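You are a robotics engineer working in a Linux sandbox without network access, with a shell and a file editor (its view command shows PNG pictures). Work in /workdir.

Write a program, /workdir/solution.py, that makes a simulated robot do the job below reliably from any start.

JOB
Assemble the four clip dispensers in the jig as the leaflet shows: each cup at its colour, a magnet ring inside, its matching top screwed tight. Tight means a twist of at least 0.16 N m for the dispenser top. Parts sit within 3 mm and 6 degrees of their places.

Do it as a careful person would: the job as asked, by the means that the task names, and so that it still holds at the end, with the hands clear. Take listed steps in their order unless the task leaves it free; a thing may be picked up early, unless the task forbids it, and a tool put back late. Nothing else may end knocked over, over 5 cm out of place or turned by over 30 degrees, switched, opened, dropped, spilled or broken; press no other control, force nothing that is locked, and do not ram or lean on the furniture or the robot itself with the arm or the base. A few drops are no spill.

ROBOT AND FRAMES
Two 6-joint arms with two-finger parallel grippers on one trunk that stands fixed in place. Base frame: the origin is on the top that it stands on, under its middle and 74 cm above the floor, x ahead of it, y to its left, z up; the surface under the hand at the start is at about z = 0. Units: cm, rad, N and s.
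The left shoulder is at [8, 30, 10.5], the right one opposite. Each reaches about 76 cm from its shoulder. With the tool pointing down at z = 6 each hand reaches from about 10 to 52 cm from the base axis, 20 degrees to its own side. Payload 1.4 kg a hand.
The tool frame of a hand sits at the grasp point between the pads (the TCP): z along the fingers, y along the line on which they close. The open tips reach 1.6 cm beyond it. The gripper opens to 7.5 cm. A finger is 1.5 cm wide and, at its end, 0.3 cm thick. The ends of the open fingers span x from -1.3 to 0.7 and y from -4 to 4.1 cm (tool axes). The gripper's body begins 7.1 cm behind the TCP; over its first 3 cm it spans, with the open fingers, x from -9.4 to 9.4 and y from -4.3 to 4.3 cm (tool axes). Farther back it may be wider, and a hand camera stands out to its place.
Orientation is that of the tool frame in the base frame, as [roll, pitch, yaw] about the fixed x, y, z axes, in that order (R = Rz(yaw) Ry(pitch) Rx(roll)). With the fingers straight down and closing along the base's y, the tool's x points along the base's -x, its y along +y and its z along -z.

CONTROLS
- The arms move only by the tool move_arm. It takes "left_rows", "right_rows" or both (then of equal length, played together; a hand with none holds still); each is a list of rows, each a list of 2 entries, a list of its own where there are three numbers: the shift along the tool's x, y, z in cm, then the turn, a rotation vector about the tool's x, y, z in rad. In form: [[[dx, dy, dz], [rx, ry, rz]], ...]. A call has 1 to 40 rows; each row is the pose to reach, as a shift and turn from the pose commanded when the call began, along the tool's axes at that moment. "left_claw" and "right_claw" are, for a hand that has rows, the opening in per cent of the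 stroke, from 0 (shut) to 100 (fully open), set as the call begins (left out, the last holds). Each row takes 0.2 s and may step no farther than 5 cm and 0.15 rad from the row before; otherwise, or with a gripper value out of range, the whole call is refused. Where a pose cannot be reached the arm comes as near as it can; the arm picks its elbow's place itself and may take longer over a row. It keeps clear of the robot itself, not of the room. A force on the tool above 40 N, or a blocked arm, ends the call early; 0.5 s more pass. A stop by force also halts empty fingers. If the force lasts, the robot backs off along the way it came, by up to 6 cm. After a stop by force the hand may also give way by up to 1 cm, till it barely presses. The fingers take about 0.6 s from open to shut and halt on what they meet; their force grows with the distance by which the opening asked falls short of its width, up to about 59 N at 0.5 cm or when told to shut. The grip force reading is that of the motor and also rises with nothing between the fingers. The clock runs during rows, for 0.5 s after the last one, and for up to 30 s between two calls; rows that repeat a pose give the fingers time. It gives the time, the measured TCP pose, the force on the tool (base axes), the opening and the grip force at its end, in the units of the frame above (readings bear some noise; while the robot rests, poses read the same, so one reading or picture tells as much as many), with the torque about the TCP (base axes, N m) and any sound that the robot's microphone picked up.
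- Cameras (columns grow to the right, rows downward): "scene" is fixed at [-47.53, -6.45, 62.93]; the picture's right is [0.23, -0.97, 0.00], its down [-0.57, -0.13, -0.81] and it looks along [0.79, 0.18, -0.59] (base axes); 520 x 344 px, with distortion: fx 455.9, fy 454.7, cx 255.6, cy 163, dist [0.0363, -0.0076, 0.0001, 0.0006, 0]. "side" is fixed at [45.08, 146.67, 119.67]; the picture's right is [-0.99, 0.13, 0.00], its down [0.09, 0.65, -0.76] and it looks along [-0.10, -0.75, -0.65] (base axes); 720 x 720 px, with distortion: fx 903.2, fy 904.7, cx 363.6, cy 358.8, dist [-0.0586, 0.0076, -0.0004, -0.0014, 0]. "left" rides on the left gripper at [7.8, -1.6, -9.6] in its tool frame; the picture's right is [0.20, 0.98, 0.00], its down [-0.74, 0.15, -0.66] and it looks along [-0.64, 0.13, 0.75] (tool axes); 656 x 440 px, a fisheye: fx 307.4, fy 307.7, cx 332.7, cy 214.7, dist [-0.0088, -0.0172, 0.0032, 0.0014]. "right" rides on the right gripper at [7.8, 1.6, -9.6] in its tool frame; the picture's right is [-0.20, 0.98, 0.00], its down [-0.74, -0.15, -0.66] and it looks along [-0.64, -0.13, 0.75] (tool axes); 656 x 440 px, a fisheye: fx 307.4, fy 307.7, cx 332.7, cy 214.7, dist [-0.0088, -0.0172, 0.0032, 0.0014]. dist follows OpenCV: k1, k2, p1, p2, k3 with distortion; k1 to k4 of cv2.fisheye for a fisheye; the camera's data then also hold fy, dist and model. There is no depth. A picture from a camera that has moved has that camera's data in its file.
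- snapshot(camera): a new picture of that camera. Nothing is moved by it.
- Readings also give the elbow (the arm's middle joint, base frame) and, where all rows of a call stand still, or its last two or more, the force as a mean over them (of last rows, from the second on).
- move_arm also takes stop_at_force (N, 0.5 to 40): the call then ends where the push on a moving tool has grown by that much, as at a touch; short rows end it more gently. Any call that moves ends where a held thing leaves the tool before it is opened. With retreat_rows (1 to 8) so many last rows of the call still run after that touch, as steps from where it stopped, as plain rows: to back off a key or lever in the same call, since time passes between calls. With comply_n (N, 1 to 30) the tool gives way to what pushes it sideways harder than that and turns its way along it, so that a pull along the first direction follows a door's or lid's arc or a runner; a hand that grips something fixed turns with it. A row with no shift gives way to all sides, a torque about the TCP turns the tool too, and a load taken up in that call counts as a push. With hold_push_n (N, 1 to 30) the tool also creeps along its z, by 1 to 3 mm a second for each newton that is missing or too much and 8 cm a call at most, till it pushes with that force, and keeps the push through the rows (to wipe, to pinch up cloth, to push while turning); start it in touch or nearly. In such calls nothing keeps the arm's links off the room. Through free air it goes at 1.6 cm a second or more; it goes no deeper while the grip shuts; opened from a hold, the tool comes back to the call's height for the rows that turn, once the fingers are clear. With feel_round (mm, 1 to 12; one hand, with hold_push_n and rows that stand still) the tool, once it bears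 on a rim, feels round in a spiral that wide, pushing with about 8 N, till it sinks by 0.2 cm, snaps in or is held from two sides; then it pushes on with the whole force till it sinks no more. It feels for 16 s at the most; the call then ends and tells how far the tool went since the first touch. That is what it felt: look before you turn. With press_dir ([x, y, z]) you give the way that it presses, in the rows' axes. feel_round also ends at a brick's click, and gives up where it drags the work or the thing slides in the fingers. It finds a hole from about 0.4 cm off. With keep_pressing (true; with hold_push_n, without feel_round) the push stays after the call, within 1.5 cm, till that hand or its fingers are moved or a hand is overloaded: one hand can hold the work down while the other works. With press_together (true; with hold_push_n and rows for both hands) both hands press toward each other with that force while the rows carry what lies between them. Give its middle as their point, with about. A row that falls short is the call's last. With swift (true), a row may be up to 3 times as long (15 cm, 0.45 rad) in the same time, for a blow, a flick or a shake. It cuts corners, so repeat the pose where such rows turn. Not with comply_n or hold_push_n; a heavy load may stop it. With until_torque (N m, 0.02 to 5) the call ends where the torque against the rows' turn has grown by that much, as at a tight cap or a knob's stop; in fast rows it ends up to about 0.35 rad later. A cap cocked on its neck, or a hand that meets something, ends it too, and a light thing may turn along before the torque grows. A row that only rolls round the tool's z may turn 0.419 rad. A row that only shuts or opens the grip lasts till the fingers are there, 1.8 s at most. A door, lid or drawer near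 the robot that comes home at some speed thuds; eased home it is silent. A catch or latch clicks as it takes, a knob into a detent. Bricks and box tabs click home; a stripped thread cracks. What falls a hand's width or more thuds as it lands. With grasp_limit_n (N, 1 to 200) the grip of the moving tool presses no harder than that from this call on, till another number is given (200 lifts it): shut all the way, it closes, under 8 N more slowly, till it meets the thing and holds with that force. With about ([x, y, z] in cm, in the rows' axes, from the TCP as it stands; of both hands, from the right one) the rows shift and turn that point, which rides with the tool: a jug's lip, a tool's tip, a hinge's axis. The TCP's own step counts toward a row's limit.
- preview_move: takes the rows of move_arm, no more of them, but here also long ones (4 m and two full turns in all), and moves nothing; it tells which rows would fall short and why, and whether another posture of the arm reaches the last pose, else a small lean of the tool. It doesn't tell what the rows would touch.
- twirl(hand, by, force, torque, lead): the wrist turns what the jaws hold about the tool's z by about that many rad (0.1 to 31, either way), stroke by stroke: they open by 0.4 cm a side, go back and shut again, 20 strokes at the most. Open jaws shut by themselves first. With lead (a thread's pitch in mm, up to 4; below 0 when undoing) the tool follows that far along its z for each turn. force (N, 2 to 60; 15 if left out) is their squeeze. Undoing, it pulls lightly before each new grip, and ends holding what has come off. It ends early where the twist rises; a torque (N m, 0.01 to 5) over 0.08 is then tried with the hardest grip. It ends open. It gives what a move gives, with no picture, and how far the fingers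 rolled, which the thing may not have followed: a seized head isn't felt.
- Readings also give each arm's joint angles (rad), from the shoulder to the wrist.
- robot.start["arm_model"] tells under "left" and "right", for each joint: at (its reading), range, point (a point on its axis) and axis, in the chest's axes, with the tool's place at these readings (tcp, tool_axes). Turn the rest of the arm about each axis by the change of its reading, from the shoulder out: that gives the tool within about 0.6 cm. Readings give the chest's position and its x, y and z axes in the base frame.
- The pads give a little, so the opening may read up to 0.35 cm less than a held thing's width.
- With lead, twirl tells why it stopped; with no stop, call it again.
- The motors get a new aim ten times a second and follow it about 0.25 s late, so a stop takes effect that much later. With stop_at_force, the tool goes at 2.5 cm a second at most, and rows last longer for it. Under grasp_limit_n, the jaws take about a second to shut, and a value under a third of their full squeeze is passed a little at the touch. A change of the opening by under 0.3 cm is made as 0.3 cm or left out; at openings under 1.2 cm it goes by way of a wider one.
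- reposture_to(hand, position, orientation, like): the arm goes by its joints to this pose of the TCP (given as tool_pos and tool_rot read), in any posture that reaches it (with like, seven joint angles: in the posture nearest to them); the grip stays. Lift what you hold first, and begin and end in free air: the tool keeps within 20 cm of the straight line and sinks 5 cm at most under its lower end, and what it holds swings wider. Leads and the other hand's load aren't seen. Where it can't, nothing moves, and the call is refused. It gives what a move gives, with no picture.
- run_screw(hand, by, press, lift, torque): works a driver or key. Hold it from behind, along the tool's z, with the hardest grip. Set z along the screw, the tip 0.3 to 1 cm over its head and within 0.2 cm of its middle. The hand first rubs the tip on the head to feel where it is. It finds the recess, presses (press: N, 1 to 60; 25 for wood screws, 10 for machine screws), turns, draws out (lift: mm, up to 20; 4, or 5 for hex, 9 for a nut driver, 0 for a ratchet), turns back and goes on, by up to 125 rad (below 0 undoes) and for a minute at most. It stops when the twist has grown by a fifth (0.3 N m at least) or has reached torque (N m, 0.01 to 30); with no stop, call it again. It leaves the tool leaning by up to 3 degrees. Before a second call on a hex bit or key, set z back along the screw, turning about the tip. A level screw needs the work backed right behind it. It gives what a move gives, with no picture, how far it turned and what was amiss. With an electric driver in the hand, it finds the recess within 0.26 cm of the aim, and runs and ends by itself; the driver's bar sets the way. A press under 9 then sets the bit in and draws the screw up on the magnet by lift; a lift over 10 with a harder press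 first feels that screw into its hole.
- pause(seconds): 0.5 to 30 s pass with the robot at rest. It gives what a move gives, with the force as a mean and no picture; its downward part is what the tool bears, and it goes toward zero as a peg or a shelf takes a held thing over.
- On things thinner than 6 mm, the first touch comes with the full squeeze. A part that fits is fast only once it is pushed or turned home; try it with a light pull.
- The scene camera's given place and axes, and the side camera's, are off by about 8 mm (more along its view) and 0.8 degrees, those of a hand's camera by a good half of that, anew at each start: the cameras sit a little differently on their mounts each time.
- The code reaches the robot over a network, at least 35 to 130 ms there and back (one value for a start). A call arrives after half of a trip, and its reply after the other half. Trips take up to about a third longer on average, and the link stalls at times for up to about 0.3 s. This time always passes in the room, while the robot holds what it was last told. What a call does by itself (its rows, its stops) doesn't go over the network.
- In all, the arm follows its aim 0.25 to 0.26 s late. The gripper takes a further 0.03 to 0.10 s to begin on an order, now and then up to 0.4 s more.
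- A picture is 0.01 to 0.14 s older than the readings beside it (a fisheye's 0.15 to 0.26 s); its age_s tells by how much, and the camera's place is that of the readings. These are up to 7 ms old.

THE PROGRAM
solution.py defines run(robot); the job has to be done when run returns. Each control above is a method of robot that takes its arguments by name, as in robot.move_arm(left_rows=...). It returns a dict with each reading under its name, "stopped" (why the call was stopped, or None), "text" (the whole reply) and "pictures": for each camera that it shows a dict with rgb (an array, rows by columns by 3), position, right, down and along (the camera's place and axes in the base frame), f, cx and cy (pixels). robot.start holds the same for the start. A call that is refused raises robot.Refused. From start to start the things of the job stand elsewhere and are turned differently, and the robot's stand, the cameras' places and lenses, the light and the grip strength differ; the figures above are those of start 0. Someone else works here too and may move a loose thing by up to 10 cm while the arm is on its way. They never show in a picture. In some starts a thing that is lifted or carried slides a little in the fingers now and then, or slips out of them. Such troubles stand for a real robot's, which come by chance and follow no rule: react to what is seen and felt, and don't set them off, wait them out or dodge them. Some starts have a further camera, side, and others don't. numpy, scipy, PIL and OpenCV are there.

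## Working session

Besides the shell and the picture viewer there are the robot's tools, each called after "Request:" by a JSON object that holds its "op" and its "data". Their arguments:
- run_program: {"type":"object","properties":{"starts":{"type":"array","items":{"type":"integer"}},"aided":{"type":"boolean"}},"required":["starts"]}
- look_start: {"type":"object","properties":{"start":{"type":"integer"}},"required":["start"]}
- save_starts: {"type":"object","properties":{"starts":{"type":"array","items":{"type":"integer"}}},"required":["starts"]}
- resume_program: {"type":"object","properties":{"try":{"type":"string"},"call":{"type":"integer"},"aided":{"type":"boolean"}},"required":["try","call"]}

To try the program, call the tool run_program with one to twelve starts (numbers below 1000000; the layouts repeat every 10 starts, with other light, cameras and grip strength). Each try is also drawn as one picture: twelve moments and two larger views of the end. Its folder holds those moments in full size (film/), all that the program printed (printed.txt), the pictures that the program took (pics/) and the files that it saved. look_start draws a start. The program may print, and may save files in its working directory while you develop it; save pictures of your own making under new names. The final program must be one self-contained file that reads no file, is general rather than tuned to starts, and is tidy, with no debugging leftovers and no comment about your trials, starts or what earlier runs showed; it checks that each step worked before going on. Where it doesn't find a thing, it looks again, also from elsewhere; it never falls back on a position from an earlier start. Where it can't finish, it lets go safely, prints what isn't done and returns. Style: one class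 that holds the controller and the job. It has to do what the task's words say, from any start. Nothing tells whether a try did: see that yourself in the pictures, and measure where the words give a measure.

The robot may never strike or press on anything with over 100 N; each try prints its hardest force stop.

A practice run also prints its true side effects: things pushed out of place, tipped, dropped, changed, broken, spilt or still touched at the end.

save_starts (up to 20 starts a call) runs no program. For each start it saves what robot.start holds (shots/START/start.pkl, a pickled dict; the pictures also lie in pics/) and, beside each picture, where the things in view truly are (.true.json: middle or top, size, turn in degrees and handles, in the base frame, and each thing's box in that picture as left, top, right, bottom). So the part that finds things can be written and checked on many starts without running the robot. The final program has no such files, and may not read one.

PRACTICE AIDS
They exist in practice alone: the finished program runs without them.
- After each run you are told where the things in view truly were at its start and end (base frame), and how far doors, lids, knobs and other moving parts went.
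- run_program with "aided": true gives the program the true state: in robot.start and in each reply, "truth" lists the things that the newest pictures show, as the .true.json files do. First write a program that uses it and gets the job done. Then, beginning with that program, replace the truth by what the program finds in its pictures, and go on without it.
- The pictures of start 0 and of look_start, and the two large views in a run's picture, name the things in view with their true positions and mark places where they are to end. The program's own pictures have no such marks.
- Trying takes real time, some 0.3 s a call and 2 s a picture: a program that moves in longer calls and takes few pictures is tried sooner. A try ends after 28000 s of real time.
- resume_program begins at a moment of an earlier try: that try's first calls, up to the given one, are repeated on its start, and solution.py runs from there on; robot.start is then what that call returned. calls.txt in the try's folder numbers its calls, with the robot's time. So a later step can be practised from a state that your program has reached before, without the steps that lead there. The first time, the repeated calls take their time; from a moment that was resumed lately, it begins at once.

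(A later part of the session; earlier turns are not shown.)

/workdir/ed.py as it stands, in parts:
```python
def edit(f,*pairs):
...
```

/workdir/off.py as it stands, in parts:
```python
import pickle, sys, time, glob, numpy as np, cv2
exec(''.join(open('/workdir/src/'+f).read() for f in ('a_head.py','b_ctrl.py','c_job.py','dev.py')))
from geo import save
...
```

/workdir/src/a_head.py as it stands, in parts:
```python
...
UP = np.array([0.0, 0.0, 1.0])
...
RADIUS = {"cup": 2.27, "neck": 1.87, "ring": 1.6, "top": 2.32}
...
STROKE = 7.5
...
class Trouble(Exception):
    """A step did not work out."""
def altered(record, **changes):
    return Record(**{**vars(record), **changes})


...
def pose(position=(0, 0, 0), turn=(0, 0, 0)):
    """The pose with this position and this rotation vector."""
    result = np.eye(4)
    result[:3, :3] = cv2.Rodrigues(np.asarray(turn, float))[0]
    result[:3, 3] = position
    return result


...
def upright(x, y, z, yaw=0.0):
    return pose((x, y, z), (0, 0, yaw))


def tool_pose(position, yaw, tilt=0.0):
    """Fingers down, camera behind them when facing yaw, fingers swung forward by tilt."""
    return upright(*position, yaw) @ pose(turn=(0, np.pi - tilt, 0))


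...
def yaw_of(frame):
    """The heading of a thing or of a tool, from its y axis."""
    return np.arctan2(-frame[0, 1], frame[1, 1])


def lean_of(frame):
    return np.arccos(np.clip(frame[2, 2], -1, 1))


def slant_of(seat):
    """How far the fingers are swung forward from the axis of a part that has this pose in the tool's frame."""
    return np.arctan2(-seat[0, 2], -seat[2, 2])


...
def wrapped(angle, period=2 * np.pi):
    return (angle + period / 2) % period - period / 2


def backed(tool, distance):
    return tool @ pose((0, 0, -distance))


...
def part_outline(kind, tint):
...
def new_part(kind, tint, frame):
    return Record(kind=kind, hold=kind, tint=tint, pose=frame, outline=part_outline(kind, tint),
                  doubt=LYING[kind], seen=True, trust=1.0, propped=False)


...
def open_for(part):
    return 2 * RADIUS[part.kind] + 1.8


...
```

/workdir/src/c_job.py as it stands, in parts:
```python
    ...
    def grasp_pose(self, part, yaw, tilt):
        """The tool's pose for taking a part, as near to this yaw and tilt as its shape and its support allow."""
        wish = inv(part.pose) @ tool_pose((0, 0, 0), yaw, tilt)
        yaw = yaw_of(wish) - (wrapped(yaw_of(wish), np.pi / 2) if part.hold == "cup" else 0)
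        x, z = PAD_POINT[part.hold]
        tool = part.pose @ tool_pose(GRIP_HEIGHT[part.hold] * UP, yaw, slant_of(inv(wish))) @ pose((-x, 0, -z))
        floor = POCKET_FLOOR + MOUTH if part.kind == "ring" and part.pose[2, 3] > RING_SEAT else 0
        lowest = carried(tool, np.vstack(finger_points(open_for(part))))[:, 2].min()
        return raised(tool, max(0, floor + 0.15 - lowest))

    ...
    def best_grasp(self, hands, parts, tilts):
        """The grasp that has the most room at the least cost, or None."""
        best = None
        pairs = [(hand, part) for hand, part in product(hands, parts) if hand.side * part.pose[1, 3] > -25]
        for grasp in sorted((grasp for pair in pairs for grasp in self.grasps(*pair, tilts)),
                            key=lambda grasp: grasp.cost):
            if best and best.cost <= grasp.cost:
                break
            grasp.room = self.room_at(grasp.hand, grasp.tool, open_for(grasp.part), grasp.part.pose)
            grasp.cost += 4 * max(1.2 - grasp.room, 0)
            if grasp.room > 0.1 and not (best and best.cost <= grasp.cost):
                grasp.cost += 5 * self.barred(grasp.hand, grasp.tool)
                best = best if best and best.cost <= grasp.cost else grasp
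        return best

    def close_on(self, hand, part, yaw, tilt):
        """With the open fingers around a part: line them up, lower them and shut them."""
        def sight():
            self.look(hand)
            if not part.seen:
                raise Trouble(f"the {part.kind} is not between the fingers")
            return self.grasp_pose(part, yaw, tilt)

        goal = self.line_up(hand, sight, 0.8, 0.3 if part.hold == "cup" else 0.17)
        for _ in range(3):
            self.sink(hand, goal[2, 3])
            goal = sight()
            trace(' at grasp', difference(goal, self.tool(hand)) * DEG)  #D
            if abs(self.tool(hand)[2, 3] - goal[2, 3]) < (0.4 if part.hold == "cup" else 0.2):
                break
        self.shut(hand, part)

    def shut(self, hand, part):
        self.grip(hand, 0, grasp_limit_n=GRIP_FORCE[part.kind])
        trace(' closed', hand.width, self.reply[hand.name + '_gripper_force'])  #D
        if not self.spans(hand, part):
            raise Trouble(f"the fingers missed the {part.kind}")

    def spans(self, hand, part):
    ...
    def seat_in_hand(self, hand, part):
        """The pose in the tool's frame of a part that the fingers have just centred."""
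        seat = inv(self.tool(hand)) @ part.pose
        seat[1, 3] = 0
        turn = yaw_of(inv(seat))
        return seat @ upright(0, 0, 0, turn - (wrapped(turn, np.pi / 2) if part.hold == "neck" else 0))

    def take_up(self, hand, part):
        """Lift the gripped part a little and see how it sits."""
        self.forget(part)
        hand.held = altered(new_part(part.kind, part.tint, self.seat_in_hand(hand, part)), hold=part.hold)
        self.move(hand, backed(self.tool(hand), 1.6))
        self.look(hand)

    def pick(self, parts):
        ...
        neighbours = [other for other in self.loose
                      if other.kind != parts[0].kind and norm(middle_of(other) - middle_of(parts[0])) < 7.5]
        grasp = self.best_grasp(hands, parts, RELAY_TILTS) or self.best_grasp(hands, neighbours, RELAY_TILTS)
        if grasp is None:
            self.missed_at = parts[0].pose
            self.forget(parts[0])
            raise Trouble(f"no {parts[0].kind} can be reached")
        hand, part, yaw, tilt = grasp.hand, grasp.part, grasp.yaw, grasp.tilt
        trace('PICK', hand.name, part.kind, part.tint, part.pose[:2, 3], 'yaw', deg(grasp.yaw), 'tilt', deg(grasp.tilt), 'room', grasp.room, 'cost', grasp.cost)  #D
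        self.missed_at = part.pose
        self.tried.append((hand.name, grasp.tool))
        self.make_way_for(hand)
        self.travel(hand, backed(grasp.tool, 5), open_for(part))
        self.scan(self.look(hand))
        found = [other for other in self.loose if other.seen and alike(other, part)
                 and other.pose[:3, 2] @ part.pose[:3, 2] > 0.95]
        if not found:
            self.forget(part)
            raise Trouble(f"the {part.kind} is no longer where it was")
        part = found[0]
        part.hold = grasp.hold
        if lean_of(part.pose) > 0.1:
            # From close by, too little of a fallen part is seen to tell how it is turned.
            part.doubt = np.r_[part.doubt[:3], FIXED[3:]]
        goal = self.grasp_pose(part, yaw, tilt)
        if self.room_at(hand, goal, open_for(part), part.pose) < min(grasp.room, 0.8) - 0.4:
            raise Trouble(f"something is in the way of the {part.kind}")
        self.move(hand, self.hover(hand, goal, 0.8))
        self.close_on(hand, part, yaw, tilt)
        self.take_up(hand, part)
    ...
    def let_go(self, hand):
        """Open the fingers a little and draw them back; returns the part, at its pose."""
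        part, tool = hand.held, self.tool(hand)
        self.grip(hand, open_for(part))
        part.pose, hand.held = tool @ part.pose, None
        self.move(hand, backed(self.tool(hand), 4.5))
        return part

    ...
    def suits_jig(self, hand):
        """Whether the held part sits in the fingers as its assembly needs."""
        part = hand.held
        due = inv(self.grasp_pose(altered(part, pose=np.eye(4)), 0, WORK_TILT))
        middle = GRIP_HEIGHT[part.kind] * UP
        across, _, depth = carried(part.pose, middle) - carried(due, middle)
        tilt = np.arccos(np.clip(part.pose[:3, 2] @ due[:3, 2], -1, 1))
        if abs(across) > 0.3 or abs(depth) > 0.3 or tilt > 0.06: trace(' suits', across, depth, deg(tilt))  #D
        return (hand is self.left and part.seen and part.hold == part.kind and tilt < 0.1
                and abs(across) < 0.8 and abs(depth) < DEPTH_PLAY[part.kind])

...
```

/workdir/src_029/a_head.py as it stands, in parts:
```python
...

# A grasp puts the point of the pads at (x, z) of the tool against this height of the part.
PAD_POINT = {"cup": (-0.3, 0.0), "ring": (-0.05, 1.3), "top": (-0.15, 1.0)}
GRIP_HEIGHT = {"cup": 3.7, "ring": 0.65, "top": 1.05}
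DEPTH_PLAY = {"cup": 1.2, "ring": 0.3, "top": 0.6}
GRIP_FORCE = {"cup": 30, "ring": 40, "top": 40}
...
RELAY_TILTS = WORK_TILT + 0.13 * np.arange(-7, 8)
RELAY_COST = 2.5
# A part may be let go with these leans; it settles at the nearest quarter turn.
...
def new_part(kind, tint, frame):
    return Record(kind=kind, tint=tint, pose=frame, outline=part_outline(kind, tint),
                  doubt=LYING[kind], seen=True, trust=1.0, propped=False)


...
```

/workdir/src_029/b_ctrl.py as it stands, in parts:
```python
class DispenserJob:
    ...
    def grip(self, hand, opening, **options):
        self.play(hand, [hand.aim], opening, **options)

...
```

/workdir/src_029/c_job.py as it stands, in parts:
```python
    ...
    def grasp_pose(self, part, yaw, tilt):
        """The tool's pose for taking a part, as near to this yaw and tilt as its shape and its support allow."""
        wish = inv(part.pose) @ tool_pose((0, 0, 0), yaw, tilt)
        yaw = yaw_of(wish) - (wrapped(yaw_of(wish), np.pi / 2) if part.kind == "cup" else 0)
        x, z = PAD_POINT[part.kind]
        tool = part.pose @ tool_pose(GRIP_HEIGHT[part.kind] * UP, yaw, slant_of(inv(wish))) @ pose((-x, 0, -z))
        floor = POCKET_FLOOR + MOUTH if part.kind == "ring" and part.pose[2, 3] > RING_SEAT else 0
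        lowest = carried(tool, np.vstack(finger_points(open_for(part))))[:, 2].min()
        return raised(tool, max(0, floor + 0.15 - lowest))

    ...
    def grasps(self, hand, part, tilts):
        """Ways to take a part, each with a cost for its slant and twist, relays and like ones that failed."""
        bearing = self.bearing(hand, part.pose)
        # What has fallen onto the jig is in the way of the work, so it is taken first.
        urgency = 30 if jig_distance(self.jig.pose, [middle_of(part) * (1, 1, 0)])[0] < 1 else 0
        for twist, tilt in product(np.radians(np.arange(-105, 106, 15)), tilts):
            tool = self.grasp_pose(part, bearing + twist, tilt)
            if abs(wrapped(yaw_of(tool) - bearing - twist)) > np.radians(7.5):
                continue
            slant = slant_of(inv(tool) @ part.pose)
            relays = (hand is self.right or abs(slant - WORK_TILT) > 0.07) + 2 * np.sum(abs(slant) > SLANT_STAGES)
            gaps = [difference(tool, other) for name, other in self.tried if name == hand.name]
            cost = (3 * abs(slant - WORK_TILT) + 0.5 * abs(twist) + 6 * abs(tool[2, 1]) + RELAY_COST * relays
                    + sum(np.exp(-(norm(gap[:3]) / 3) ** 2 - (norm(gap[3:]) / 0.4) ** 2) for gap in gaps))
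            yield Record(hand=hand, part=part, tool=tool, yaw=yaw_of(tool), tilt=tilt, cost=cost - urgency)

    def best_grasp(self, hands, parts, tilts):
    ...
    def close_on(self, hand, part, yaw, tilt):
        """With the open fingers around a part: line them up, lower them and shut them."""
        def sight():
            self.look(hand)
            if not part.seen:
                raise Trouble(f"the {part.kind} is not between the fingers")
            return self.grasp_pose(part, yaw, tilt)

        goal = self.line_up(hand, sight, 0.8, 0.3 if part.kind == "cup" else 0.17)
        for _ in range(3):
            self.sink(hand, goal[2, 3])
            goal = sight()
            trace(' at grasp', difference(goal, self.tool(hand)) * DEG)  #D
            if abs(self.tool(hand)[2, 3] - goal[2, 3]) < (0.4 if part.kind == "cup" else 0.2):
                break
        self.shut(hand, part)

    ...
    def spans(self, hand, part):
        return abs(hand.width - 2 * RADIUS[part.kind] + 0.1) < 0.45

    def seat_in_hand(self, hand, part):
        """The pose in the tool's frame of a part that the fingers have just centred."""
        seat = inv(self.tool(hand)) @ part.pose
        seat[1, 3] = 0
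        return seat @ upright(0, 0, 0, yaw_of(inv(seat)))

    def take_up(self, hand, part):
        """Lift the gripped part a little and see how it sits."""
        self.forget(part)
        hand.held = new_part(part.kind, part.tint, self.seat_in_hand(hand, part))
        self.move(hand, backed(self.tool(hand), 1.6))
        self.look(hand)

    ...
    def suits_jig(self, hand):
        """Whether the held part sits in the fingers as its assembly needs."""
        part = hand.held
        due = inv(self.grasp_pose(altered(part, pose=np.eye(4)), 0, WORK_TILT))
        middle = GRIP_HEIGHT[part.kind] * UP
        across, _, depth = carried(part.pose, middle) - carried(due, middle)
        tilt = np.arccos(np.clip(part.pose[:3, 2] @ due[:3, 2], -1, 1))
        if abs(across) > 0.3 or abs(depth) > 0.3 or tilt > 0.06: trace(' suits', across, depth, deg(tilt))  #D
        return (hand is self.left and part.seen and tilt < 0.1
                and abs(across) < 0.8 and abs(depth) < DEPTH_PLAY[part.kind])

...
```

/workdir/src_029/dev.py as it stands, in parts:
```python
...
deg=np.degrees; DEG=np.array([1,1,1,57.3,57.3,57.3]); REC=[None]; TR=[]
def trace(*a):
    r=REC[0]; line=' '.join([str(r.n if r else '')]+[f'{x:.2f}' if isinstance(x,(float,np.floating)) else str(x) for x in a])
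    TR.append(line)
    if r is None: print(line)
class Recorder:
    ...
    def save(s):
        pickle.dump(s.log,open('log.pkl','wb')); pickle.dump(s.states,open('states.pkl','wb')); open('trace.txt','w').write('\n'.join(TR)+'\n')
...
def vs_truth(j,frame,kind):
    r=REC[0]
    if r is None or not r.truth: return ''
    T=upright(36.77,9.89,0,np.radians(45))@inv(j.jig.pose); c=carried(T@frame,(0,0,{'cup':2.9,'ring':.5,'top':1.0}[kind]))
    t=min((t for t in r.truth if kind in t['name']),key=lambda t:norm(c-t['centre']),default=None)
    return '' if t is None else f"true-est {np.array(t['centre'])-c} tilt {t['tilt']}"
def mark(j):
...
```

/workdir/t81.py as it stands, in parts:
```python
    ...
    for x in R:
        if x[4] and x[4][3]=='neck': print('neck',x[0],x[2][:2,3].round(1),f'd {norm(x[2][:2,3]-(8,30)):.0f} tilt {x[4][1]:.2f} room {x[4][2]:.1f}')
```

```bash
cd /workdir && cp src_029/a_head.py src_029/b_ctrl.py src_029/c_job.py src/ && PYTHONPATH=. python3 - <<'E'
from ed import edit
edit('a_head.py',
'''# A grasp puts the point of the pads at (x, z) of the tool against this height of the part.
PAD_POINT = {"cup": (-0.3, 0.0), "ring": (-0.05, 1.3), "top": (-0.15, 1.0)}
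GRIP_HEIGHT = {"cup": 3.7, "ring": 0.65, "top": 1.05}
''','''# A hold puts the point of the pads at (x, z) of the tool against this height and width of the part.
# Beside each kind's own hold, a far cup can be held high up, across its faces or its corners.
FAR_HOLDS = ["faces", "corners"]
PAD_POINT = {"cup": (-0.3, 0.0), "ring": (-0.05, 1.3), "top": (-0.15, 1.0), "faces": (0, 0), "corners": (0, 0)}
GRIP_HEIGHT = {"cup": 3.7, "ring": 0.65, "top": 1.05, "faces": 4.6, "corners": 4.6}
GRIP_WIDTH = {"cup": 4.54, "ring": 3.2, "top": 4.64, "faces": 4.54, "corners": 6.2}
''',
'RELAY_COST = 2.5','RELAY_COST, FAR_COST = 2.5, 4.0',
'''    return Record(kind=kind, tint=tint, pose=frame, outline=part_outline(kind, tint),
''','''    return Record(kind=kind, hold=kind, tint=tint, pose=frame, outline=part_outline(kind, tint),
''',
'    return 2 * RADIUS[part.kind] + 1.8','    return min(GRIP_WIDTH[part.hold] + 1.8, STROKE)')
edit('c_job.py',
'''        yaw = yaw_of(wish) - (wrapped(yaw_of(wish), np.pi / 2) if part.kind == "cup" else 0)
        x, z = PAD_POINT[part.kind]
        tool = part.pose @ tool_pose(GRIP_HEIGHT[part.kind] * UP''','''        yaw = yaw_of(wish)
        if part.kind == "cup":
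            yaw -= wrapped(yaw - np.pi / 4 * (part.hold == "corners"), np.pi / 2)
        x, z = PAD_POINT[part.hold]
        tool = part.pose @ tool_pose(GRIP_HEIGHT[part.hold] * UP''',
'''        for twist, tilt in product(np.radians(np.arange(-105, 106, 15)), tilts):
            tool = self.grasp_pose(part, bearing + twist, tilt)
''','''        holds = [part.kind] + (FAR_HOLDS if part.kind == "cup" and lean_of(part.pose) < 0.1 else [])
        for hold, twist, tilt in product(holds, np.radians(np.arange(-105, 106, 15)), tilts):
            held = altered(part, hold=hold)
            tool = self.grasp_pose(held, bearing + twist, tilt)
''',
'''            yield Record(hand=hand, part=part, tool=tool, yaw=yaw_of(tool), tilt=tilt, cost=cost - urgency)
''','''            yield Record(hand=hand, part=part, hold=hold, opening=open_for(held), tool=tool, yaw=yaw_of(tool),
                         tilt=tilt, cost=cost + FAR_COST * (hold in FAR_HOLDS) - urgency)
''',
'grasp.tool, open_for(grasp.part), grasp.part.pose)','grasp.tool, grasp.opening, grasp.part.pose)',
'backed(grasp.tool, 5), open_for(part))','backed(grasp.tool, 5), grasp.opening)',
'0.8, 0.3 if part.kind == "cup" else 0.17)','0.8, 0.3 if part.hold == "cup" else 0.17)',
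'< (0.4 if part.kind == "cup" else 0.2):','< (0.4 if part.hold == "cup" else 0.2):',
'hand.width - 2 * RADIUS[part.kind] + 0.1','hand.width - GRIP_WIDTH[part.hold] + 0.1',
'''            raise Trouble(f"the fingers missed the {part.kind}")
''','''            self.grip(hand, open_for(part))
            raise Trouble(f"the fingers missed the {part.kind}")
''',
'''        return seat @ upright(0, 0, 0, yaw_of(inv(seat)))
''','''        turn = yaw_of(inv(seat))
        return seat @ upright(0, 0, 0, turn - (wrapped(turn, np.pi / 2) if part.hold == "corners" else 0))
''',
'''        hand.held = new_part(part.kind, part.tint, self.seat_in_hand(hand, part))
''','''        hand.held = altered(new_part(part.kind, part.tint, self.seat_in_hand(hand, part)), hold=part.hold)
''',
'''        part = found[0]
''','''        part = found[0]
        part.hold = grasp.hold
''',
'''        return (hand is self.left and part.seen and tilt < 0.1
''','''        return (hand is self.left and part.seen and part.hold == part.kind and tilt < 0.1
''',
'''grasp.room, 'cost', grasp.cost)''','''grasp.room, 'cost', grasp.cost, grasp.hold)''')
E
sed -i "s/x\[4\]\[3\]=='neck': print('neck',/x[4][3] in FAR_HOLDS: print(x[4][3],/" t81.py; time OMP_NUM_THREADS=1 timeout 570 python3 t81.py 6; grep -n "RADIUS\[" src/c_job.py src/b_ctrl.py
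```

```text
[45.55  3.16  0.  ]
cup 240 clearing 0 none 6
   2 [67.1 21. ] -43 d 60 board 4.6
   2 [71.9 20.9] 29 d 65 board 7.5
   3 [77. 18.] -15 d 70 board 9.1
   3 [77.8 24.6] -21 d 70 board 13.3
   3 [74.7 17.8] -32 d 68 board 7.0
   5 [66.8 18.2] -21 d 60 board 4.3
ring 240 clearing 0 none 0
top 240 clearing 0 none 0
faces 5 [69.  20.6] d 62 tilt 1.03 room 0.2
corners 6 [74.8 32.6] d 67 tilt 1.03 room 0.2
corners 6 [74.4 35.6] d 67 tilt 1.03 room 0.2
corners 6 [75.1 33.7] d 67 tilt 1.03 room 0.2
faces 7 [74.7 37.7] d 67 tilt 1.03 room 0.2
corners 8 [72.1 42.9] d 65 tilt 1.03 room 0.2
corners 9 [69.7 31.5] d 62 tilt 0.77 room 3.7
src/c_job.py:198:        risk = np.clip((RADIUS[hand.held.kind] + 2.5 - self.room_on_table(places)) / 2, 0, 1)
real	0m39.789s
user	1m17.203s
sys	0m0.166s
```

```bash
cd /workdir && cat > src/far.py <<'E'
class Far(DispenserJob):
    forced=set()
    def open_steps(self): return [st for st in super().open_steps() if st[0]=='cup']
    def grasps(self,hand,part,tilts):
        G=list(super().grasps(hand,part,tilts))
        if part.kind=='cup' and part.tint not in self.forced and len(tilts)>1 and not self.left.held:
            hold,want={'red':('faces',1.03),'blue':('corners',1.03),'green':('corners',1.03),'yellow':('corners',0.77)}[part.tint]
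            if part.tint=='green' and part.pose[1,3]>34: hold='faces'
            for g in G:
                g.cost+=-40+40*abs(g.tilt-want) if g.hold==hold else 0
        return G
    def close_on(self,hand,part,yaw,tilt):
        self.forced.add(part.tint); super().close_on(hand,part,yaw,tilt)
    def take_up(self,hand,part):
        super().take_up(hand,part); L=hand.held
        trace(' HELD',part.hold,L.seen,'slant',deg(slant_of(L.pose)),'lean',deg(lean_of(self.tool(hand)@L.pose)),vs_truth(self,self.tool(hand)@L.pose,'cup'))
def run(robot):
    rec=Recorder(robot); t0=time.time(); j=Far(rec)
    try:
        j.run()
    except Exception:
        trace(traceback.format_exc()[-700:]); print(traceback.format_exc()[-300:])
    finally:
        trace('real',time.time()-t0,'cpu',time.process_time(),'sim',j.reply['t']); rec.save()
E
./mk far
```

```text
(no output)
```

Request:
{"op": "run_program", "data": {"starts": [185,103,106,107,102,108], "aided": true}}

```text
start 185: the program ran to its end; ended at 376 s after 183 calls; force stops 0; side effects: none; picture: runs/031_start185/film.png
truly, at the start (base frame, cm): dispenser cup middle [56.4, 41.5, 2.9], turned -175.0 degrees; magnet ring middle [42.7, 30.2, 0.5], turned -19.0 degrees; dispenser cup middle [61.6, 25.2, 2.9], turned -133.0 degrees; magnet ring middle [28.8, 20.3, 0.5], turned -70.0 degrees; dispenser cup middle [53.2, 26.8, 2.9], turned -155.0 degrees; magnet ring middle [34.9, 24.5, 0.5], turned -66.0 degrees; dispenser cup middle [49.2, 33.2, 2.9], turned -133.0 degrees; magnet ring middle [26.5, 11.0, 0.5], turned -16.0 degrees; dispenser top middle [27.7, -18.3, 1.0], turned -40.0 degrees; dispenser top middle [12.4, 8.4, 1.0], turned -56.0 degrees; dispenser top middle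 [22.1, -7.6, 1.0], turned -20.0 degrees; dispenser top middle [10.4, -6.3, 1.0], turned -58.0 degrees; leaflet middle [53.1, -3.4, 13.3], turned -131.0 degrees; postal box lid flap middle [55.8, 58.6, 0.2], turned to 0.0 degrees (shut 90.0, open 0.0); postal box left lid wing middle [69.4, 56.9, 0.2], turned to 0.0 degrees (shut 90.0, open 0.0); postal box lid middle [61.9, 64.7, 0.2], turned to 0.0 degrees (shut 90.0, open 0.0)
truly, at the end (base frame, cm): dispenser cup middle [46.3, 19.4, 3.8], turned 45.0 degrees; magnet ring middle [42.7, 30.2, 0.5], turned -19.0 degrees; dispenser cup middle [40.0, 13.1, 3.8], turned -136.0 degrees; magnet ring middle [28.8, 20.3, 0.5], turned -70.0 degrees; dispenser cup middle [33.6, 6.7, 3.8], turned 135.0 degrees; magnet ring middle [34.9, 24.5, 0.5], turned -66.0 degrees; dispenser cup middle [27.2, 0.4, 3.8], turned 135.0 degrees; magnet ring middle [26.5, 11.0, 0.5], turned -16.0 degrees; dispenser top middle [27.7, -18.3, 1.0], turned -40.0 degrees; dispenser top middle [12.4, 8.4, 1.0], turned -56.0 degrees; dispenser top middle [22.1, -7.6, 1.0], turned -20.0 degrees; dispenser top middle [10.4, -6.3, 1.0], turned -58.0 degrees; green lead middle [-17.1, -33.6, 0.2]; postal box lid flap middle [55.8, 58.6, 0.2], turned to 0.0 degrees (shut 90.0, open 0.0)
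truly, parts that move: postal box lid flap turns from 90 (shut) to 0 (open) degrees: 0 at the start, 0 to 0 on the way, 0 at the end; postal box left lid wing turns from 90 (shut) to 0 (open) degrees: 0 at the start, 0 to 0 on the way, 0 at the end; postal box lid turns from 90 (shut) to 0 (open) degrees: 0 at the start, 0 to 0 on the way, 0 at the end; postal box right lid wing turns from 90 (shut) to 0 (open) degrees: 0 at the start, 0 to 0 on the way, 0 at the end; postal box left back ear turns from 90 (shut) to 0 (open) degrees: 0 at the start, 0 to 0 on the way, 0 at the end; postal box right back ear turns from 90 (shut) to 0 (open) degrees: 0 at the start, 0 to 0 on the way, 0 at the end
All four dispensers are assembled.

start 103: the program ran to its end; ended at 351 s after 179 calls; force stops 0; side effects: none; picture: runs/031_start103/film.png
truly, at the start (base frame, cm): dispenser cup middle [57.1, 43.9, 2.9], turned -147.0 degrees; magnet ring middle [23.4, 24.2, 0.5], turned -9.0 degrees; dispenser cup middle [55.1, 29.5, 2.9], turned -155.0 degrees; magnet ring middle [32.1, 20.1, 0.5], turned -46.0 degrees; dispenser cup middle [70.8, 22.8, 2.9], turned -121.0 degrees; magnet ring middle [35.5, 24.3, 0.5], turned -55.0 degrees; dispenser cup middle [37.9, 40.1, 2.9], turned -98.0 degrees; magnet ring middle [17.9, 2.3, 0.5], turned -52.0 degrees; dispenser top middle [26.5, -18.8, 1.0], turned -8.0 degrees; dispenser top middle [6.6, 9.3, 1.0], turned -64.0 degrees; dispenser top middle [17.0, -12.4, 1.0], turned -70.0 degrees; dispenser top middle [9.7, -17.1, 1.0], turned -54.0 degrees; leaflet middle [53.7, -2.9, 13.3], turned -154.0 degrees; postal box lid flap middle [55.8, 58.6, 0.2], turned to 0.0 degrees (shut 90.0, open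 0.0); postal box left lid wing middle [69.4, 56.9, 0.2], turned to 0.0 degrees (shut 90.0, open 0.0); postal box lid middle [61.9, 64.7, 0.2], turned to 0.0 degrees (shut 90.0, open 0.0)
truly, at the end (base frame, cm): dispenser cup middle [46.3, 19.4, 3.8], turned 135.0 degrees; magnet ring middle [23.4, 24.2, 0.5], turned -9.0 degrees; dispenser cup middle [39.9, 13.1, 3.8], turned 134.0 degrees; magnet ring middle [32.1, 20.1, 0.5], turned -46.0 degrees; dispenser cup middle [33.6, 6.7, 3.8], turned 136.0 degrees; magnet ring middle [35.5, 24.3, 0.5], turned -55.0 degrees; dispenser cup middle [27.3, 0.4, 3.8], turned -135.0 degrees; magnet ring middle [17.9, 2.3, 0.5], turned -52.0 degrees; dispenser top middle [26.5, -18.8, 1.0], turned -8.0 degrees; dispenser top middle [6.6, 9.3, 1.0], turned -64.0 degrees; dispenser top middle [17.0, -12.4, 1.0], turned -70.0 degrees; dispenser top middle [9.7, -17.1, 1.0], turned -54.0 degrees; green lead middle [-17.1, -33.6, 0.2]; postal box lid flap middle [55.8, 58.6, 0.2], turned to 0.0 degrees (shut 90.0, open 0.0)
truly, parts that move: postal box lid flap turns from 90 (shut) to 0 (open) degrees: 0 at the start, 0 to 0 on the way, 0 at the end; postal box left lid wing turns from 90 (shut) to 0 (open) degrees: 0 at the start, 0 to 0 on the way, 0 at the end; postal box lid turns from 90 (shut) to 0 (open) degrees: 0 at the start, 0 to 0 on the way, 0 at the end; postal box right lid wing turns from 90 (shut) to 0 (open) degrees: 0 at the start, 0 to 0 on the way, 0 at the end; postal box left back ear turns from 90 (shut) to 0 (open) degrees: 0 at the start, 0 to 0 on the way, 0 at the end
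All four dispensers are assembled.

start 106: the program ran to its end; ended at 400 s after 201 calls; force stops 0; side effects: none; picture: runs/031_start106/film.png
truly, at the start (base frame, cm): dispenser cup middle [57.5, 40.1, 2.9], turned -176.0 degrees; magnet ring middle [38.2, 25.1, 0.5], turned -13.0 degrees; dispenser cup middle [54.8, 28.1, 2.9], turned -170.0 degrees; magnet ring middle [31.1, 16.9, 0.5], turned -45.0 degrees; dispenser cup middle [65.3, 32.5, 2.9], turned -132.0 degrees; magnet ring middle [29.0, 22.8, 0.5], turned -59.0 degrees; dispenser cup middle [39.3, 35.0, 2.9], turned -117.0 degrees; magnet ring middle [20.3, 8.3, 0.5], turned -11.0 degrees; dispenser top middle [20.4, -25.8, 1.0], turned -77.0 degrees; dispenser top middle [15.6, 2.4, 1.0], turned -13.0 degrees; dispenser top middle [29.2, -9.0, 1.0], turned -60.0 degrees; dispenser top middle [6.5, 9.5, 1.0], turned -34.0 degrees; leaflet middle [60.9, 2.2, 13.3], turned -149.0 degrees; postal box lid flap middle [55.8, 58.6, 0.2], turned to 0.0 degrees (shut 90.0, open 0.0); postal box left lid wing middle [69.4, 56.9, 0.2], turned to 0.0 degrees (shut 90.0, open 0.0); postal box lid middle [61.9, 64.7, 0.2], turned to 0.0 degrees (shut 90.0, open 0.0)
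truly, at the end (base frame, cm): dispenser cup middle [46.3, 19.4, 3.8], turned 134.0 degrees; magnet ring middle [38.2, 25.1, 0.5], turned -13.0 degrees; dispenser cup middle [39.9, 13.1, 3.8], turned 134.0 degrees; magnet ring middle [31.1, 16.9, 0.5], turned -45.0 degrees; dispenser cup middle [33.6, 6.8, 3.8], turned 135.0 degrees; magnet ring middle [29.0, 22.8, 0.5], turned -59.0 degrees; dispenser cup middle [27.2, 0.4, 3.8], turned 134.0 degrees; magnet ring middle [20.3, 8.3, 0.5], turned -11.0 degrees; dispenser top middle [20.4, -25.8, 1.0], turned -77.0 degrees; dispenser top middle [15.6, 2.4, 1.0], turned -13.0 degrees; dispenser top middle [29.2, -9.0, 1.0], turned -60.0 degrees; dispenser top middle [6.5, 9.5, 1.0], turned -34.0 degrees; green lead middle [-17.1, -33.6, 0.2]; postal box lid flap middle [55.8, 58.6, 0.2], turned to 0.0 degrees (shut 90.0, open 0.0)
truly, parts that move: postal box lid flap turns from 90 (shut) to 0 (open) degrees: 0 at the start, 0 to 0 on the way, 0 at the end; postal box left lid wing turns from 90 (shut) to 0 (open) degrees: 0 at the start, 0 to 0 on the way, 0 at the end; postal box lid turns from 90 (shut) to 0 (open) degrees: 0 at the start, 0 to 0 on the way, 0 at the end; postal box right lid wing turns from 90 (shut) to 0 (open) degrees: 0 at the start, 0 to 0 on the way, 0 at the end; postal box left back ear turns from 90 (shut) to 0 (open) degrees: 0 at the start, 0 to 0 on the way, 0 at the end
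All four dispensers are assembled.

start 107: the program ran to its end; ended at 401 s after 214 calls; force stops 0; side effects: none; picture: runs/031_start107/film.png
truly, at the start (base frame, cm): dispenser cup middle [41.1, 41.1, 2.9], turned 179.0 degrees; magnet ring middle [34.4, 26.5, 0.5], turned -51.0 degrees; dispenser cup middle [54.1, 27.1, 2.9], turned -164.0 degrees; magnet ring middle [34.9, 19.6, 0.5], turned -54.0 degrees; dispenser cup middle [65.4, 34.3, 2.9], turned -99.0 degrees; magnet ring middle [26.9, 15.3, 0.5], turned -23.0 degrees; dispenser cup middle [45.5, 32.7, 2.9], turned -166.0 degrees; magnet ring middle [17.7, 19.3, 0.5], turned -64.0 degrees; dispenser top middle [15.8, -17.8, 1.0], turned -21.0 degrees; dispenser top middle [13.3, 2.8, 1.0], turned -16.0 degrees; dispenser top middle [30.2, -8.8, 1.0], turned -62.0 degrees; dispenser top middle [9.1, -10.3, 1.0], turned -41.0 degrees; leaflet middle [55.9, -5.7, 13.3], turned -140.0 degrees; postal box lid flap middle [55.8, 58.6, 0.2], turned to 0.0 degrees (shut 90.0, open 0.0); postal box lid middle [61.9, 64.7, 0.2], turned to 0.0 degrees (shut 90.0, open 0.0)
truly, at the end (base frame, cm): dispenser cup middle [46.3, 19.4, 3.8], turned 134.0 degrees; magnet ring middle [34.4, 26.5, 0.5], turned -51.0 degrees; dispenser cup middle [40.0, 13.1, 3.8], turned 134.0 degrees; magnet ring middle [34.9, 19.6, 0.5], turned -54.0 degrees; dispenser cup middle [33.6, 6.7, 3.8], turned -135.0 degrees; magnet ring middle [26.9, 15.3, 0.5], turned -23.0 degrees; dispenser cup middle [27.3, 0.4, 3.8], turned -135.0 degrees; magnet ring middle [17.7, 19.3, 0.5], turned -64.0 degrees; dispenser top middle [15.8, -17.8, 1.0], turned -21.0 degrees; dispenser top middle [13.3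, 2.8, 1.0], turned -16.0 degrees; dispenser top middle [30.2, -8.8, 1.0], turned -62.0 degrees; dispenser top middle [9.1, -10.3, 1.0], turned -41.0 degrees; green lead middle [-17.1, -33.6, 0.2]; postal box lid flap middle [55.8, 58.6, 0.2], turned to 0.0 degrees (shut 90.0, open 0.0)
truly, parts that move: postal box lid flap turns from 90 (shut) to 0 (open) degrees: 0 at the start, 0 to 0 on the way, 0 at the end; postal box lid turns from 90 (shut) to 0 (open) degrees: 0 at the start, 0 to 0 on the way, 0 at the end; postal box left lid wing turns from 90 (shut) to 0 (open) degrees: 0 at the start, 0 to 0 on the way, 0 at the end; postal box right lid wing turns from 90 (shut) to 0 (open) degrees: 0 at the start, 0 to 0 on the way, 0 at the end; postal box back wall turns from 90 (shut) to 0 (open) degrees: -0 at the start, -0 to -0 on the way, -0 at the end; postal box left back ear turns from 90 (shut) to 0 (open) degrees: 0 at the start, 0 to 0 on the way, 0 at the end
All four dispensers are assembled.

start 102: the program ran to its end; ended at 360 s after 191 calls; force stops 0; side effects: none; picture: runs/031_start102/film.png
truly, at the start (base frame, cm): dispenser cup middle [54.5, 43.5, 2.9], turned -119.0 degrees; magnet ring middle [41.6, 29.3, 0.5], turned -16.0 degrees; dispenser cup middle [54.3, 27.9, 2.9], turned -153.0 degrees; magnet ring middle [33.7, 20.4, 0.5], turned -46.0 degrees; dispenser cup middle [64.4, 27.0, 2.9], turned -149.0 degrees; magnet ring middle [26.2, 16.5, 0.5], turned -32.0 degrees; dispenser cup middle [34.4, 32.7, 2.9], turned -138.0 degrees; magnet ring middle [18.9, 6.9, 0.5], turned -69.0 degrees; dispenser top middle [24.9, -21.7, 1.0], turned -33.0 degrees; dispenser top middle [9.9, 8.8, 1.0],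 turned -72.0 degrees; dispenser top middle [18.3, -14.1, 1.0], turned -64.0 degrees; dispenser top middle [14.6, -2.7, 1.0], turned -42.0 degrees; leaflet middle [52.7, -0.2, 13.3], turned -128.0 degrees; postal box lid flap middle [55.8, 58.6, 0.2], turned to 0.0 degrees (shut 90.0, open 0.0); postal box left lid wing middle [69.4, 56.9, 0.2], turned to 0.0 degrees (shut 90.0, open 0.0); postal box lid middle [61.9, 64.7, 0.2], turned to 0.0 degrees (shut 90.0, open 0.0)
truly, at the end (base frame, cm): dispenser cup middle [46.3, 19.4, 3.8], turned -136.0 degrees; magnet ring middle [41.6, 29.3, 0.5], turned -16.0 degrees; dispenser cup middle [39.9, 13.1, 3.8], turned 134.0 degrees; magnet ring middle [33.7, 20.4, 0.5], turned -46.0 degrees; dispenser cup middle [33.6, 6.8, 3.8], turned 135.0 degrees; magnet ring middle [26.2, 16.5, 0.5], turned -32.0 degrees; dispenser cup middle [27.2, 0.4, 3.8], turned 134.0 degrees; magnet ring middle [18.9, 6.9, 0.5], turned -69.0 degrees; dispenser top middle [24.9, -21.7, 1.0], turned -33.0 degrees; dispenser top middle [9.9, 8.8, 1.0], turned -72.0 degrees; dispenser top middle [18.3, -14.1, 1.0], turned -64.0 degrees; dispenser top middle [14.6, -2.7, 1.0], turned -42.0 degrees; green lead middle [-17.1, -33.6, 0.2]; postal box lid flap middle [55.8, 58.6, 0.2], turned to 0.0 degrees (shut 90.0, open 0.0); leaflet middle [52.7, -0.2, 13.3], turned -128.0 degrees
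truly, parts that move: postal box lid flap turns from 90 (shut) to 0 (open) degrees: 0 at the start, 0 to 0 on the way, 0 at the end; postal box left lid wing turns from 90 (shut) to 0 (open) degrees: 0 at the start, 0 to 0 on the way, 0 at the end; postal box lid turns from 90 (shut) to 0 (open) degrees: 0 at the start, 0 to 0 on the way, 0 at the end; postal box right lid wing turns from 90 (shut) to 0 (open) degrees: 0 at the start, 0 to 0 on the way, 0 at the end; postal box right back ear turns from 90 (shut) to 0 (open) degrees: 0 at the start, 0 to 0 on the way, 0 at the end
All four dispensers are assembled.

start 108: the program ran to its end; ended at 390 s after 197 calls; force stops 0; side effects: none; picture: runs/031_start108/film.png
truly, at the start (base frame, cm): dispenser cup middle [47.6, 46.6, 2.9], turned -141.0 degrees; magnet ring middle [43.5, 28.1, 0.5], turned -46.0 degrees; dispenser cup middle [56.9, 27.4, 2.9], turned -166.0 degrees; magnet ring middle [30.9, 16.5, 0.5], turned -40.0 degrees; dispenser cup middle [65.1, 36.9, 2.9], turned -159.0 degrees; magnet ring middle [25.9, 12.8, 0.5], turned -56.0 degrees; dispenser cup middle [41.4, 34.9, 2.9], turned -106.0 degrees; magnet ring middle [17.9, 14.1, 0.5], turned -14.0 degrees; dispenser top middle [10.1, -17.7, 1.0], turned -55.0 degrees; dispenser top middle [7.5, 9.6, 1.0], turned -40.0 degrees; dispenser top middle [16.7, 0.8, 1.0], turned -25.0 degrees; dispenser top middle [7.8, -6.8, 1.0], turned -42.0 degrees; postal box lid flap middle [55.8, 58.6, 0.2], turned to 0.0 degrees (shut 90.0, open 0.0); leaflet middle [56.1, -3.6, 13.3], turned -122.0 degrees; postal box left lid wing middle [69.4, 56.9, 0.2], turned to 0.0 degrees (shut 90.0, open 0.0); postal box lid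 middle [61.9, 64.7, 0.2], turned to 0.0 degrees (shut 90.0, open 0.0)
truly, at the end (base frame, cm): dispenser cup middle [46.3, 19.4, 3.8], turned -135.0 degrees; magnet ring middle [43.5, 28.1, 0.5], turned -46.0 degrees; dispenser cup middle [39.9, 13.1, 3.8], turned 134.0 degrees; magnet ring middle [30.9, 16.5, 0.5], turned -40.0 degrees; dispenser cup middle [33.6, 6.7, 3.8], turned 135.0 degrees; magnet ring middle [25.9, 12.8, 0.5], turned -56.0 degrees; dispenser cup middle [27.2, 0.4, 3.8], turned -135.0 degrees; magnet ring middle [17.9, 14.1, 0.5], turned -14.0 degrees; dispenser top middle [10.1, -17.7, 1.0], turned -55.0 degrees; dispenser top middle [7.5, 9.6, 1.0], turned -40.0 degrees; dispenser top middle [16.7, 0.8, 1.0], turned -25.0 degrees; dispenser top middle [7.8, -6.8, 1.0], turned -42.0 degrees; postal box lid flap middle [55.8, 58.6, 0.2], turned to 0.0 degrees (shut 90.0, open 0.0)
truly, parts that move: postal box lid flap turns from 90 (shut) to 0 (open) degrees: 0 at the start, 0 to 0 on the way, 0 at the end; postal box left lid wing turns from 90 (shut) to 0 (open) degrees: 0 at the start, 0 to 0 on the way, 0 at the end; postal box lid turns from 90 (shut) to 0 (open) degrees: 0 at the start, 0 to 0 on the way, 0 at the end; postal box right lid wing turns from 90 (shut) to 0 (open) degrees: 0 at the start, 0 to 0 on the way, 0 at the end; postal box left back ear turns from 90 (shut) to 0 (open) degrees: 0 at the start, 0 to 0 on the way, 0 at the end
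All four dispensers are assembled.
```

```bash
cd /workdir; for s in 185 103 106 107 102 108; do echo == $s; grep "PICK.*\(faces\|corners\)\|TROUBLE\|HELD \(faces\|corners\)\|closed [56]\|SET DOWN\| down \[" runs/031_start$s/trace.txt | sed 's/left cup //; s/cost [-0-9.]* //; s/true-est //' | cut -c1-110; done | head -130
```

```text
== 185
18 PICK yellow [49.38 33.33] yaw 2.68 tilt 44.12 room 0.98 corners
21 TROUBLE the cup is no longer where it was
24 PICK green [53.43 26.95] yaw -19.56 tilt 51.57 room 0.82 corners
31  closed 6.12 30.60
33  HELD corners True slant 50.25 lean 1.13 [ 0.16 -0.04  0.01] tilt 0
33 SET DOWN [45.49 38.3 ] 11.87 lean 0.00 slant 50.25
36  down [ 0.14  0.07  0.03 -0.06 -0.38 -0.07]
39 PICK blue [59.24 26.98] yaw 10.74 tilt 44.12 room 1.37 corners
49  closed 6.12 29.20
51  HELD corners True slant 43.61 lean 1.14 [ 0.31 -0.31  0.33] tilt 0
51 SET DOWN [35.6  34.05] 7.79 lean 0.00 slant 43.61
54  down [ 0.15 -0.01  0.06  0.24 -0.56 -0.03]
57 PICK yellow [55.39 35.1 ] yaw 9.30 tilt 44.12 room 0.24 corners
66  closed 6.12 30.00
68  HELD corners True slant 43.65 lean 0.87 [ 0.38 -0.23  0.13] tilt 0
68 SET DOWN [42.66 46.78] -18.50 lean 0.00 slant 43.65
73  down [ 0.22  0.25  0.15  0.32 -0.43  0.2 ]
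76 PICK red [56.05 41.87] yaw 2.28 tilt 29.22 room 0.85 faces
85  HELD faces True slant 29.38 lean 0.41 [ 0.44 -0.25 -0.21] tilt 0
85 SET DOWN [37.   41.12] 19.73 lean 0.00 slant 29.38
92  down [ 0.07 -0.15 -0.03 -0.25  0.32  0.11]
== 103
18 PICK yellow [38.06 40.5 ] yaw 38.77 tilt 44.12 room 3.31 corners
27  closed 6.12 27.50
29  HELD corners True slant 43.13 lean 0.70 [ 0.09  0.31 -0.14] tilt 0
29 SET DOWN [37.11 38.67] 15.58 lean 0.00 slant 43.13
32  down [ 0.17  0.37  0.19  1.09 -0.39  0.39]
35 PICK red [57.41 44.34] yaw 32.30 tilt 51.57 room 1.59 faces
48  HELD faces True slant 50.82 lean 1.03 [0.15 0.92 0.52] tilt 0
48 SET DOWN [47.02 37.33] 28.51 lean 0.00 slant 50.82
51  down [-0.01 -0.04 -0.19 -0.08 -0.18  0.14]
54 PICK blue [55.43 30.02] yaw -20.21 tilt 51.57 room 1.09 corners
61  closed 6.12 27.30
63  HELD corners True slant 48.08 lean 1.44 [-0.12  0.22  0.18] tilt 0
63 SET DOWN [41.4  31.63] 29.31 lean 0.00 slant 48.08
66  down [ 0.34 -0.02  0.08 -0.07 -0.69 -0.07]
112 PICK green [70.79 23.62] yaw 13.93 tilt 51.57 room 1.55 corners
125  closed 6.10 27.70
127  HELD corners True slant 49.74 lean 1.40 [0.14 0.55 0.2 ] tilt 1
127 SET DOWN [45.57 41.56] -73.71 lean 0.00 slant 49.74
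130  down [-0.06  0.07  0.    0.14  0.12  0.3 ]
== 106
18 PICK yellow [39.51 35.38] yaw 19.27 tilt 44.12 room 3.70 corners
28  closed 6.13 27.50
30  HELD corners True slant 43.65 lean 0.43 [ 0.17  0.06 -0.11] tilt 0
30 SET DOWN [38.6  34.44] 7.76 lean 0.00 slant 43.65
33  down [-0.01 -0.19  0.05 -0.37  0.06  0.01]
36 PICK red [57.99 40.79] yaw 4.00 tilt 51.57 room 1.16 faces
45  HELD faces True slant 52.22 lean 1.20 [ 0.36  0.2  -0.06] tilt 0
45 SET DOWN [44.27 42.92] 18.65 lean 0.00 slant 52.22
48  down [ 0.23  0.16  0.12  0.21 -0.39  0.03]
51 PICK blue [54.83 28.28] yaw 56.77 tilt 51.57 room 0.17 corners
58  closed 6.13 26.00
60  HELD corners True slant 54.21 lean 3.54 [-0.21  0.04  0.06] tilt 1
60 SET DOWN [30.11 31.63] 3.87 lean 0.00 slant 54.21
66  down [ 0.05  0.38  0.29  1.24 -0.15  0.07]
69 PICK green [65.66 32.45] yaw 3.53 tilt 59.01 room 0.47 corners
76  closed 6.13 25.60
78  HELD corners True slant 58.79 lean 1.27 [0.27 0.26 0.11] tilt 0
78 SET DOWN [47.08 31.6 ] -87.77 lean 0.00 slant 58.79
81  down [-0.03  0.03 -0.2   0.09  0.28  0.3 ]
166 TROUBLE the cup has slid in the fingers
168 SET DOWN [41.43 34.44] 7.14 lean 0.00 slant 7.03
171  down [-0.2  -0.06  0.36 -0.09  0.44 -0.14]
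== 107
18 PICK yellow [45.73 33.26] yaw -30.71 tilt 44.12 room 2.74 corners
30  closed 6.13 25.80
32  HELD corners True slant 44.53 lean 0.15 [ 0.08 -0.13 -0.06] tilt 0
32 SET DOWN [42.68 33.06] 4.74 lean 0.00 slant 44.53
35  down [-0.03  0.46  0.07  0.6  -0.02  0.5 ]
38 PICK red [41.62 41.47] yaw -1.63 tilt 59.01 room 0.34 faces
48  HELD faces True slant 65.85 lean 7.93 [0.16 0.12 0.16] tilt 0
48 SET DOWN [38.45 42.97] 21.74 lean 9.74 slant 65.85
51  down [ 0.03  0.16 -0.3   0.04  0.07  0.14]
54 PICK green [64.98 35.01] yaw -4.84 tilt 59.01 room 0.34 faces
78 TROUBLE the left hand does not line up
83 PICK blue [54.55 27.1 ] yaw 70.29 tilt 59.01 room 0.32 corners
92  closed 6.13 28.30
94  HELD corners True slant 58.92 lean 0.84 [-0.04  0.6  -0.17] tilt 1
94 SET DOWN [31.37 35.9 ] 13.06 lean 0.00 slant 58.92
101  down [ 0.26  0.52  0.31  1.62 -0.68  0.7 ]
183 SET DOWN [46.92 34.47] 6.20 lean 0.00 slant 39.66
186  down [-0.07  0.13 -0.17  0.25  0.32  0.26]
== 102
18 PICK yellow [34.32 32.91] yaw -3.21 tilt 44.12 room 2.63 corners
28  closed 6.12 26.40
30  HELD corners True slant 43.50 lean 0.25 [ 0.12 -0.04 -0.23] tilt 0
30 SET DOWN [33.91 32.76] 5.66 lean 0.00 slant 43.50
33  down [ 0.13 -0.18  0.19 -0.57 -0.38 -0.09]
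36 PICK red [54.46 43.62] yaw -29.93 tilt 59.01 room 0.22 faces
47  HELD faces True slant 65.62 lean 8.10 [ 0.23 -0.31  0.04] tilt 1
47 SET DOWN [45.31 43.99] -28.41 lean 9.74 slant 65.62
50  down [ 0.02  0.06 -0.16 -0.06 -0.03  0.28]
53 PICK blue [54.07 28.34] yaw -18.59 tilt 44.12 room 1.90 corners
60  closed 6.12 26.10
62  HELD corners True slant 43.75 lean 0.26 [ 0.21 -0.13 -0.14] tilt 0
62 SET DOWN [46.65 34.08] 5.74 lean 0.00 slant 43.75
65  down [ 0.12 -0.09  0.23 -0.19 -0.36 -0.16]
68 PICK green [63.86 27.13] yaw -45.15 tilt 59.01 room 0.21 corners
70 TROUBLE something is in the way of the cup
75 PICK green [64.16 27.34] yaw -15.18 tilt 44.12 room 0.90 corners
86  closed 6.12 26.50
88  HELD corners True slant 43.91 lean 0.73 [ 0.11 -0.46 -0.12] tilt 0
88 SET DOWN [36.81 41.22] -38.14 lean 0.00 slant 43.91
93  down [ 0.23  0.11  0.07  0.38 -0.57 -0.02]
== 108
18 PICK yellow [41.29 34.81] yaw 29.54 tilt 44.12 room 2.98 corners
28  closed 6.12 26.10
30  HELD corners True slant 43.66 lean 0.60 [ 0.11 -0.01 -0.07] tilt 0
30 SET DOWN [39.56 35.16] 8.71 lean 0.00 slant 43.66
33  down [ 0.19  0.02  0.02  0.16 -0.27 -0.03]
36 PICK red [47.12 46.38] yaw -48.45 tilt 59.01 room 0.44 faces
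52  HELD faces True slant 67.36 lean 8.07 [ 0.14 -0.66  0.22] tilt 0
52 SET DOWN [43.73 45.09] 21.77 lean 9.74 slant 67.36
55  down [ 0.25  0.29  0.2   0.26 -0.66  0.25]
58 PICK blue [55.05 29.16] yaw 62.46 tilt 51.57 room 0.60 corners
60 TROUBLE the cup is no longer where it was
63 PICK blue [56.94 27.52] yaw 59.25 tilt 59.01 room 0.46 corners
72  closed 6.10 25.60
74  HELD corners True slant 59.08 lean 0.41 [ 0.31 -0.04  0.06] tilt 0
74 SET DOWN [35.38 25.24] -9.25 lean 0.00 slant 59.08
79  down [ 0.17 -0.15 -0.02 -0.22 -0.43 -0.07]
82 PICK green [64.78 37.22] yaw 25.89 tilt 59.01 room 0.42 faces
84 TROUBLE the cup is no longer where it was
131 PICK green [64.74 37.1 ] yaw 22.64 tilt 59.01 room 0.40 faces
145  HELD faces True slant 66.55 lean 6.37 [-0.23  0.03 -0.44] tilt 0
145 SET DOWN [45.16 43.69] 19.24 lean 9.74 slant 66.55
148  down [ 0.25  0.1   0.05  0.16 -0.65  0.05]
```

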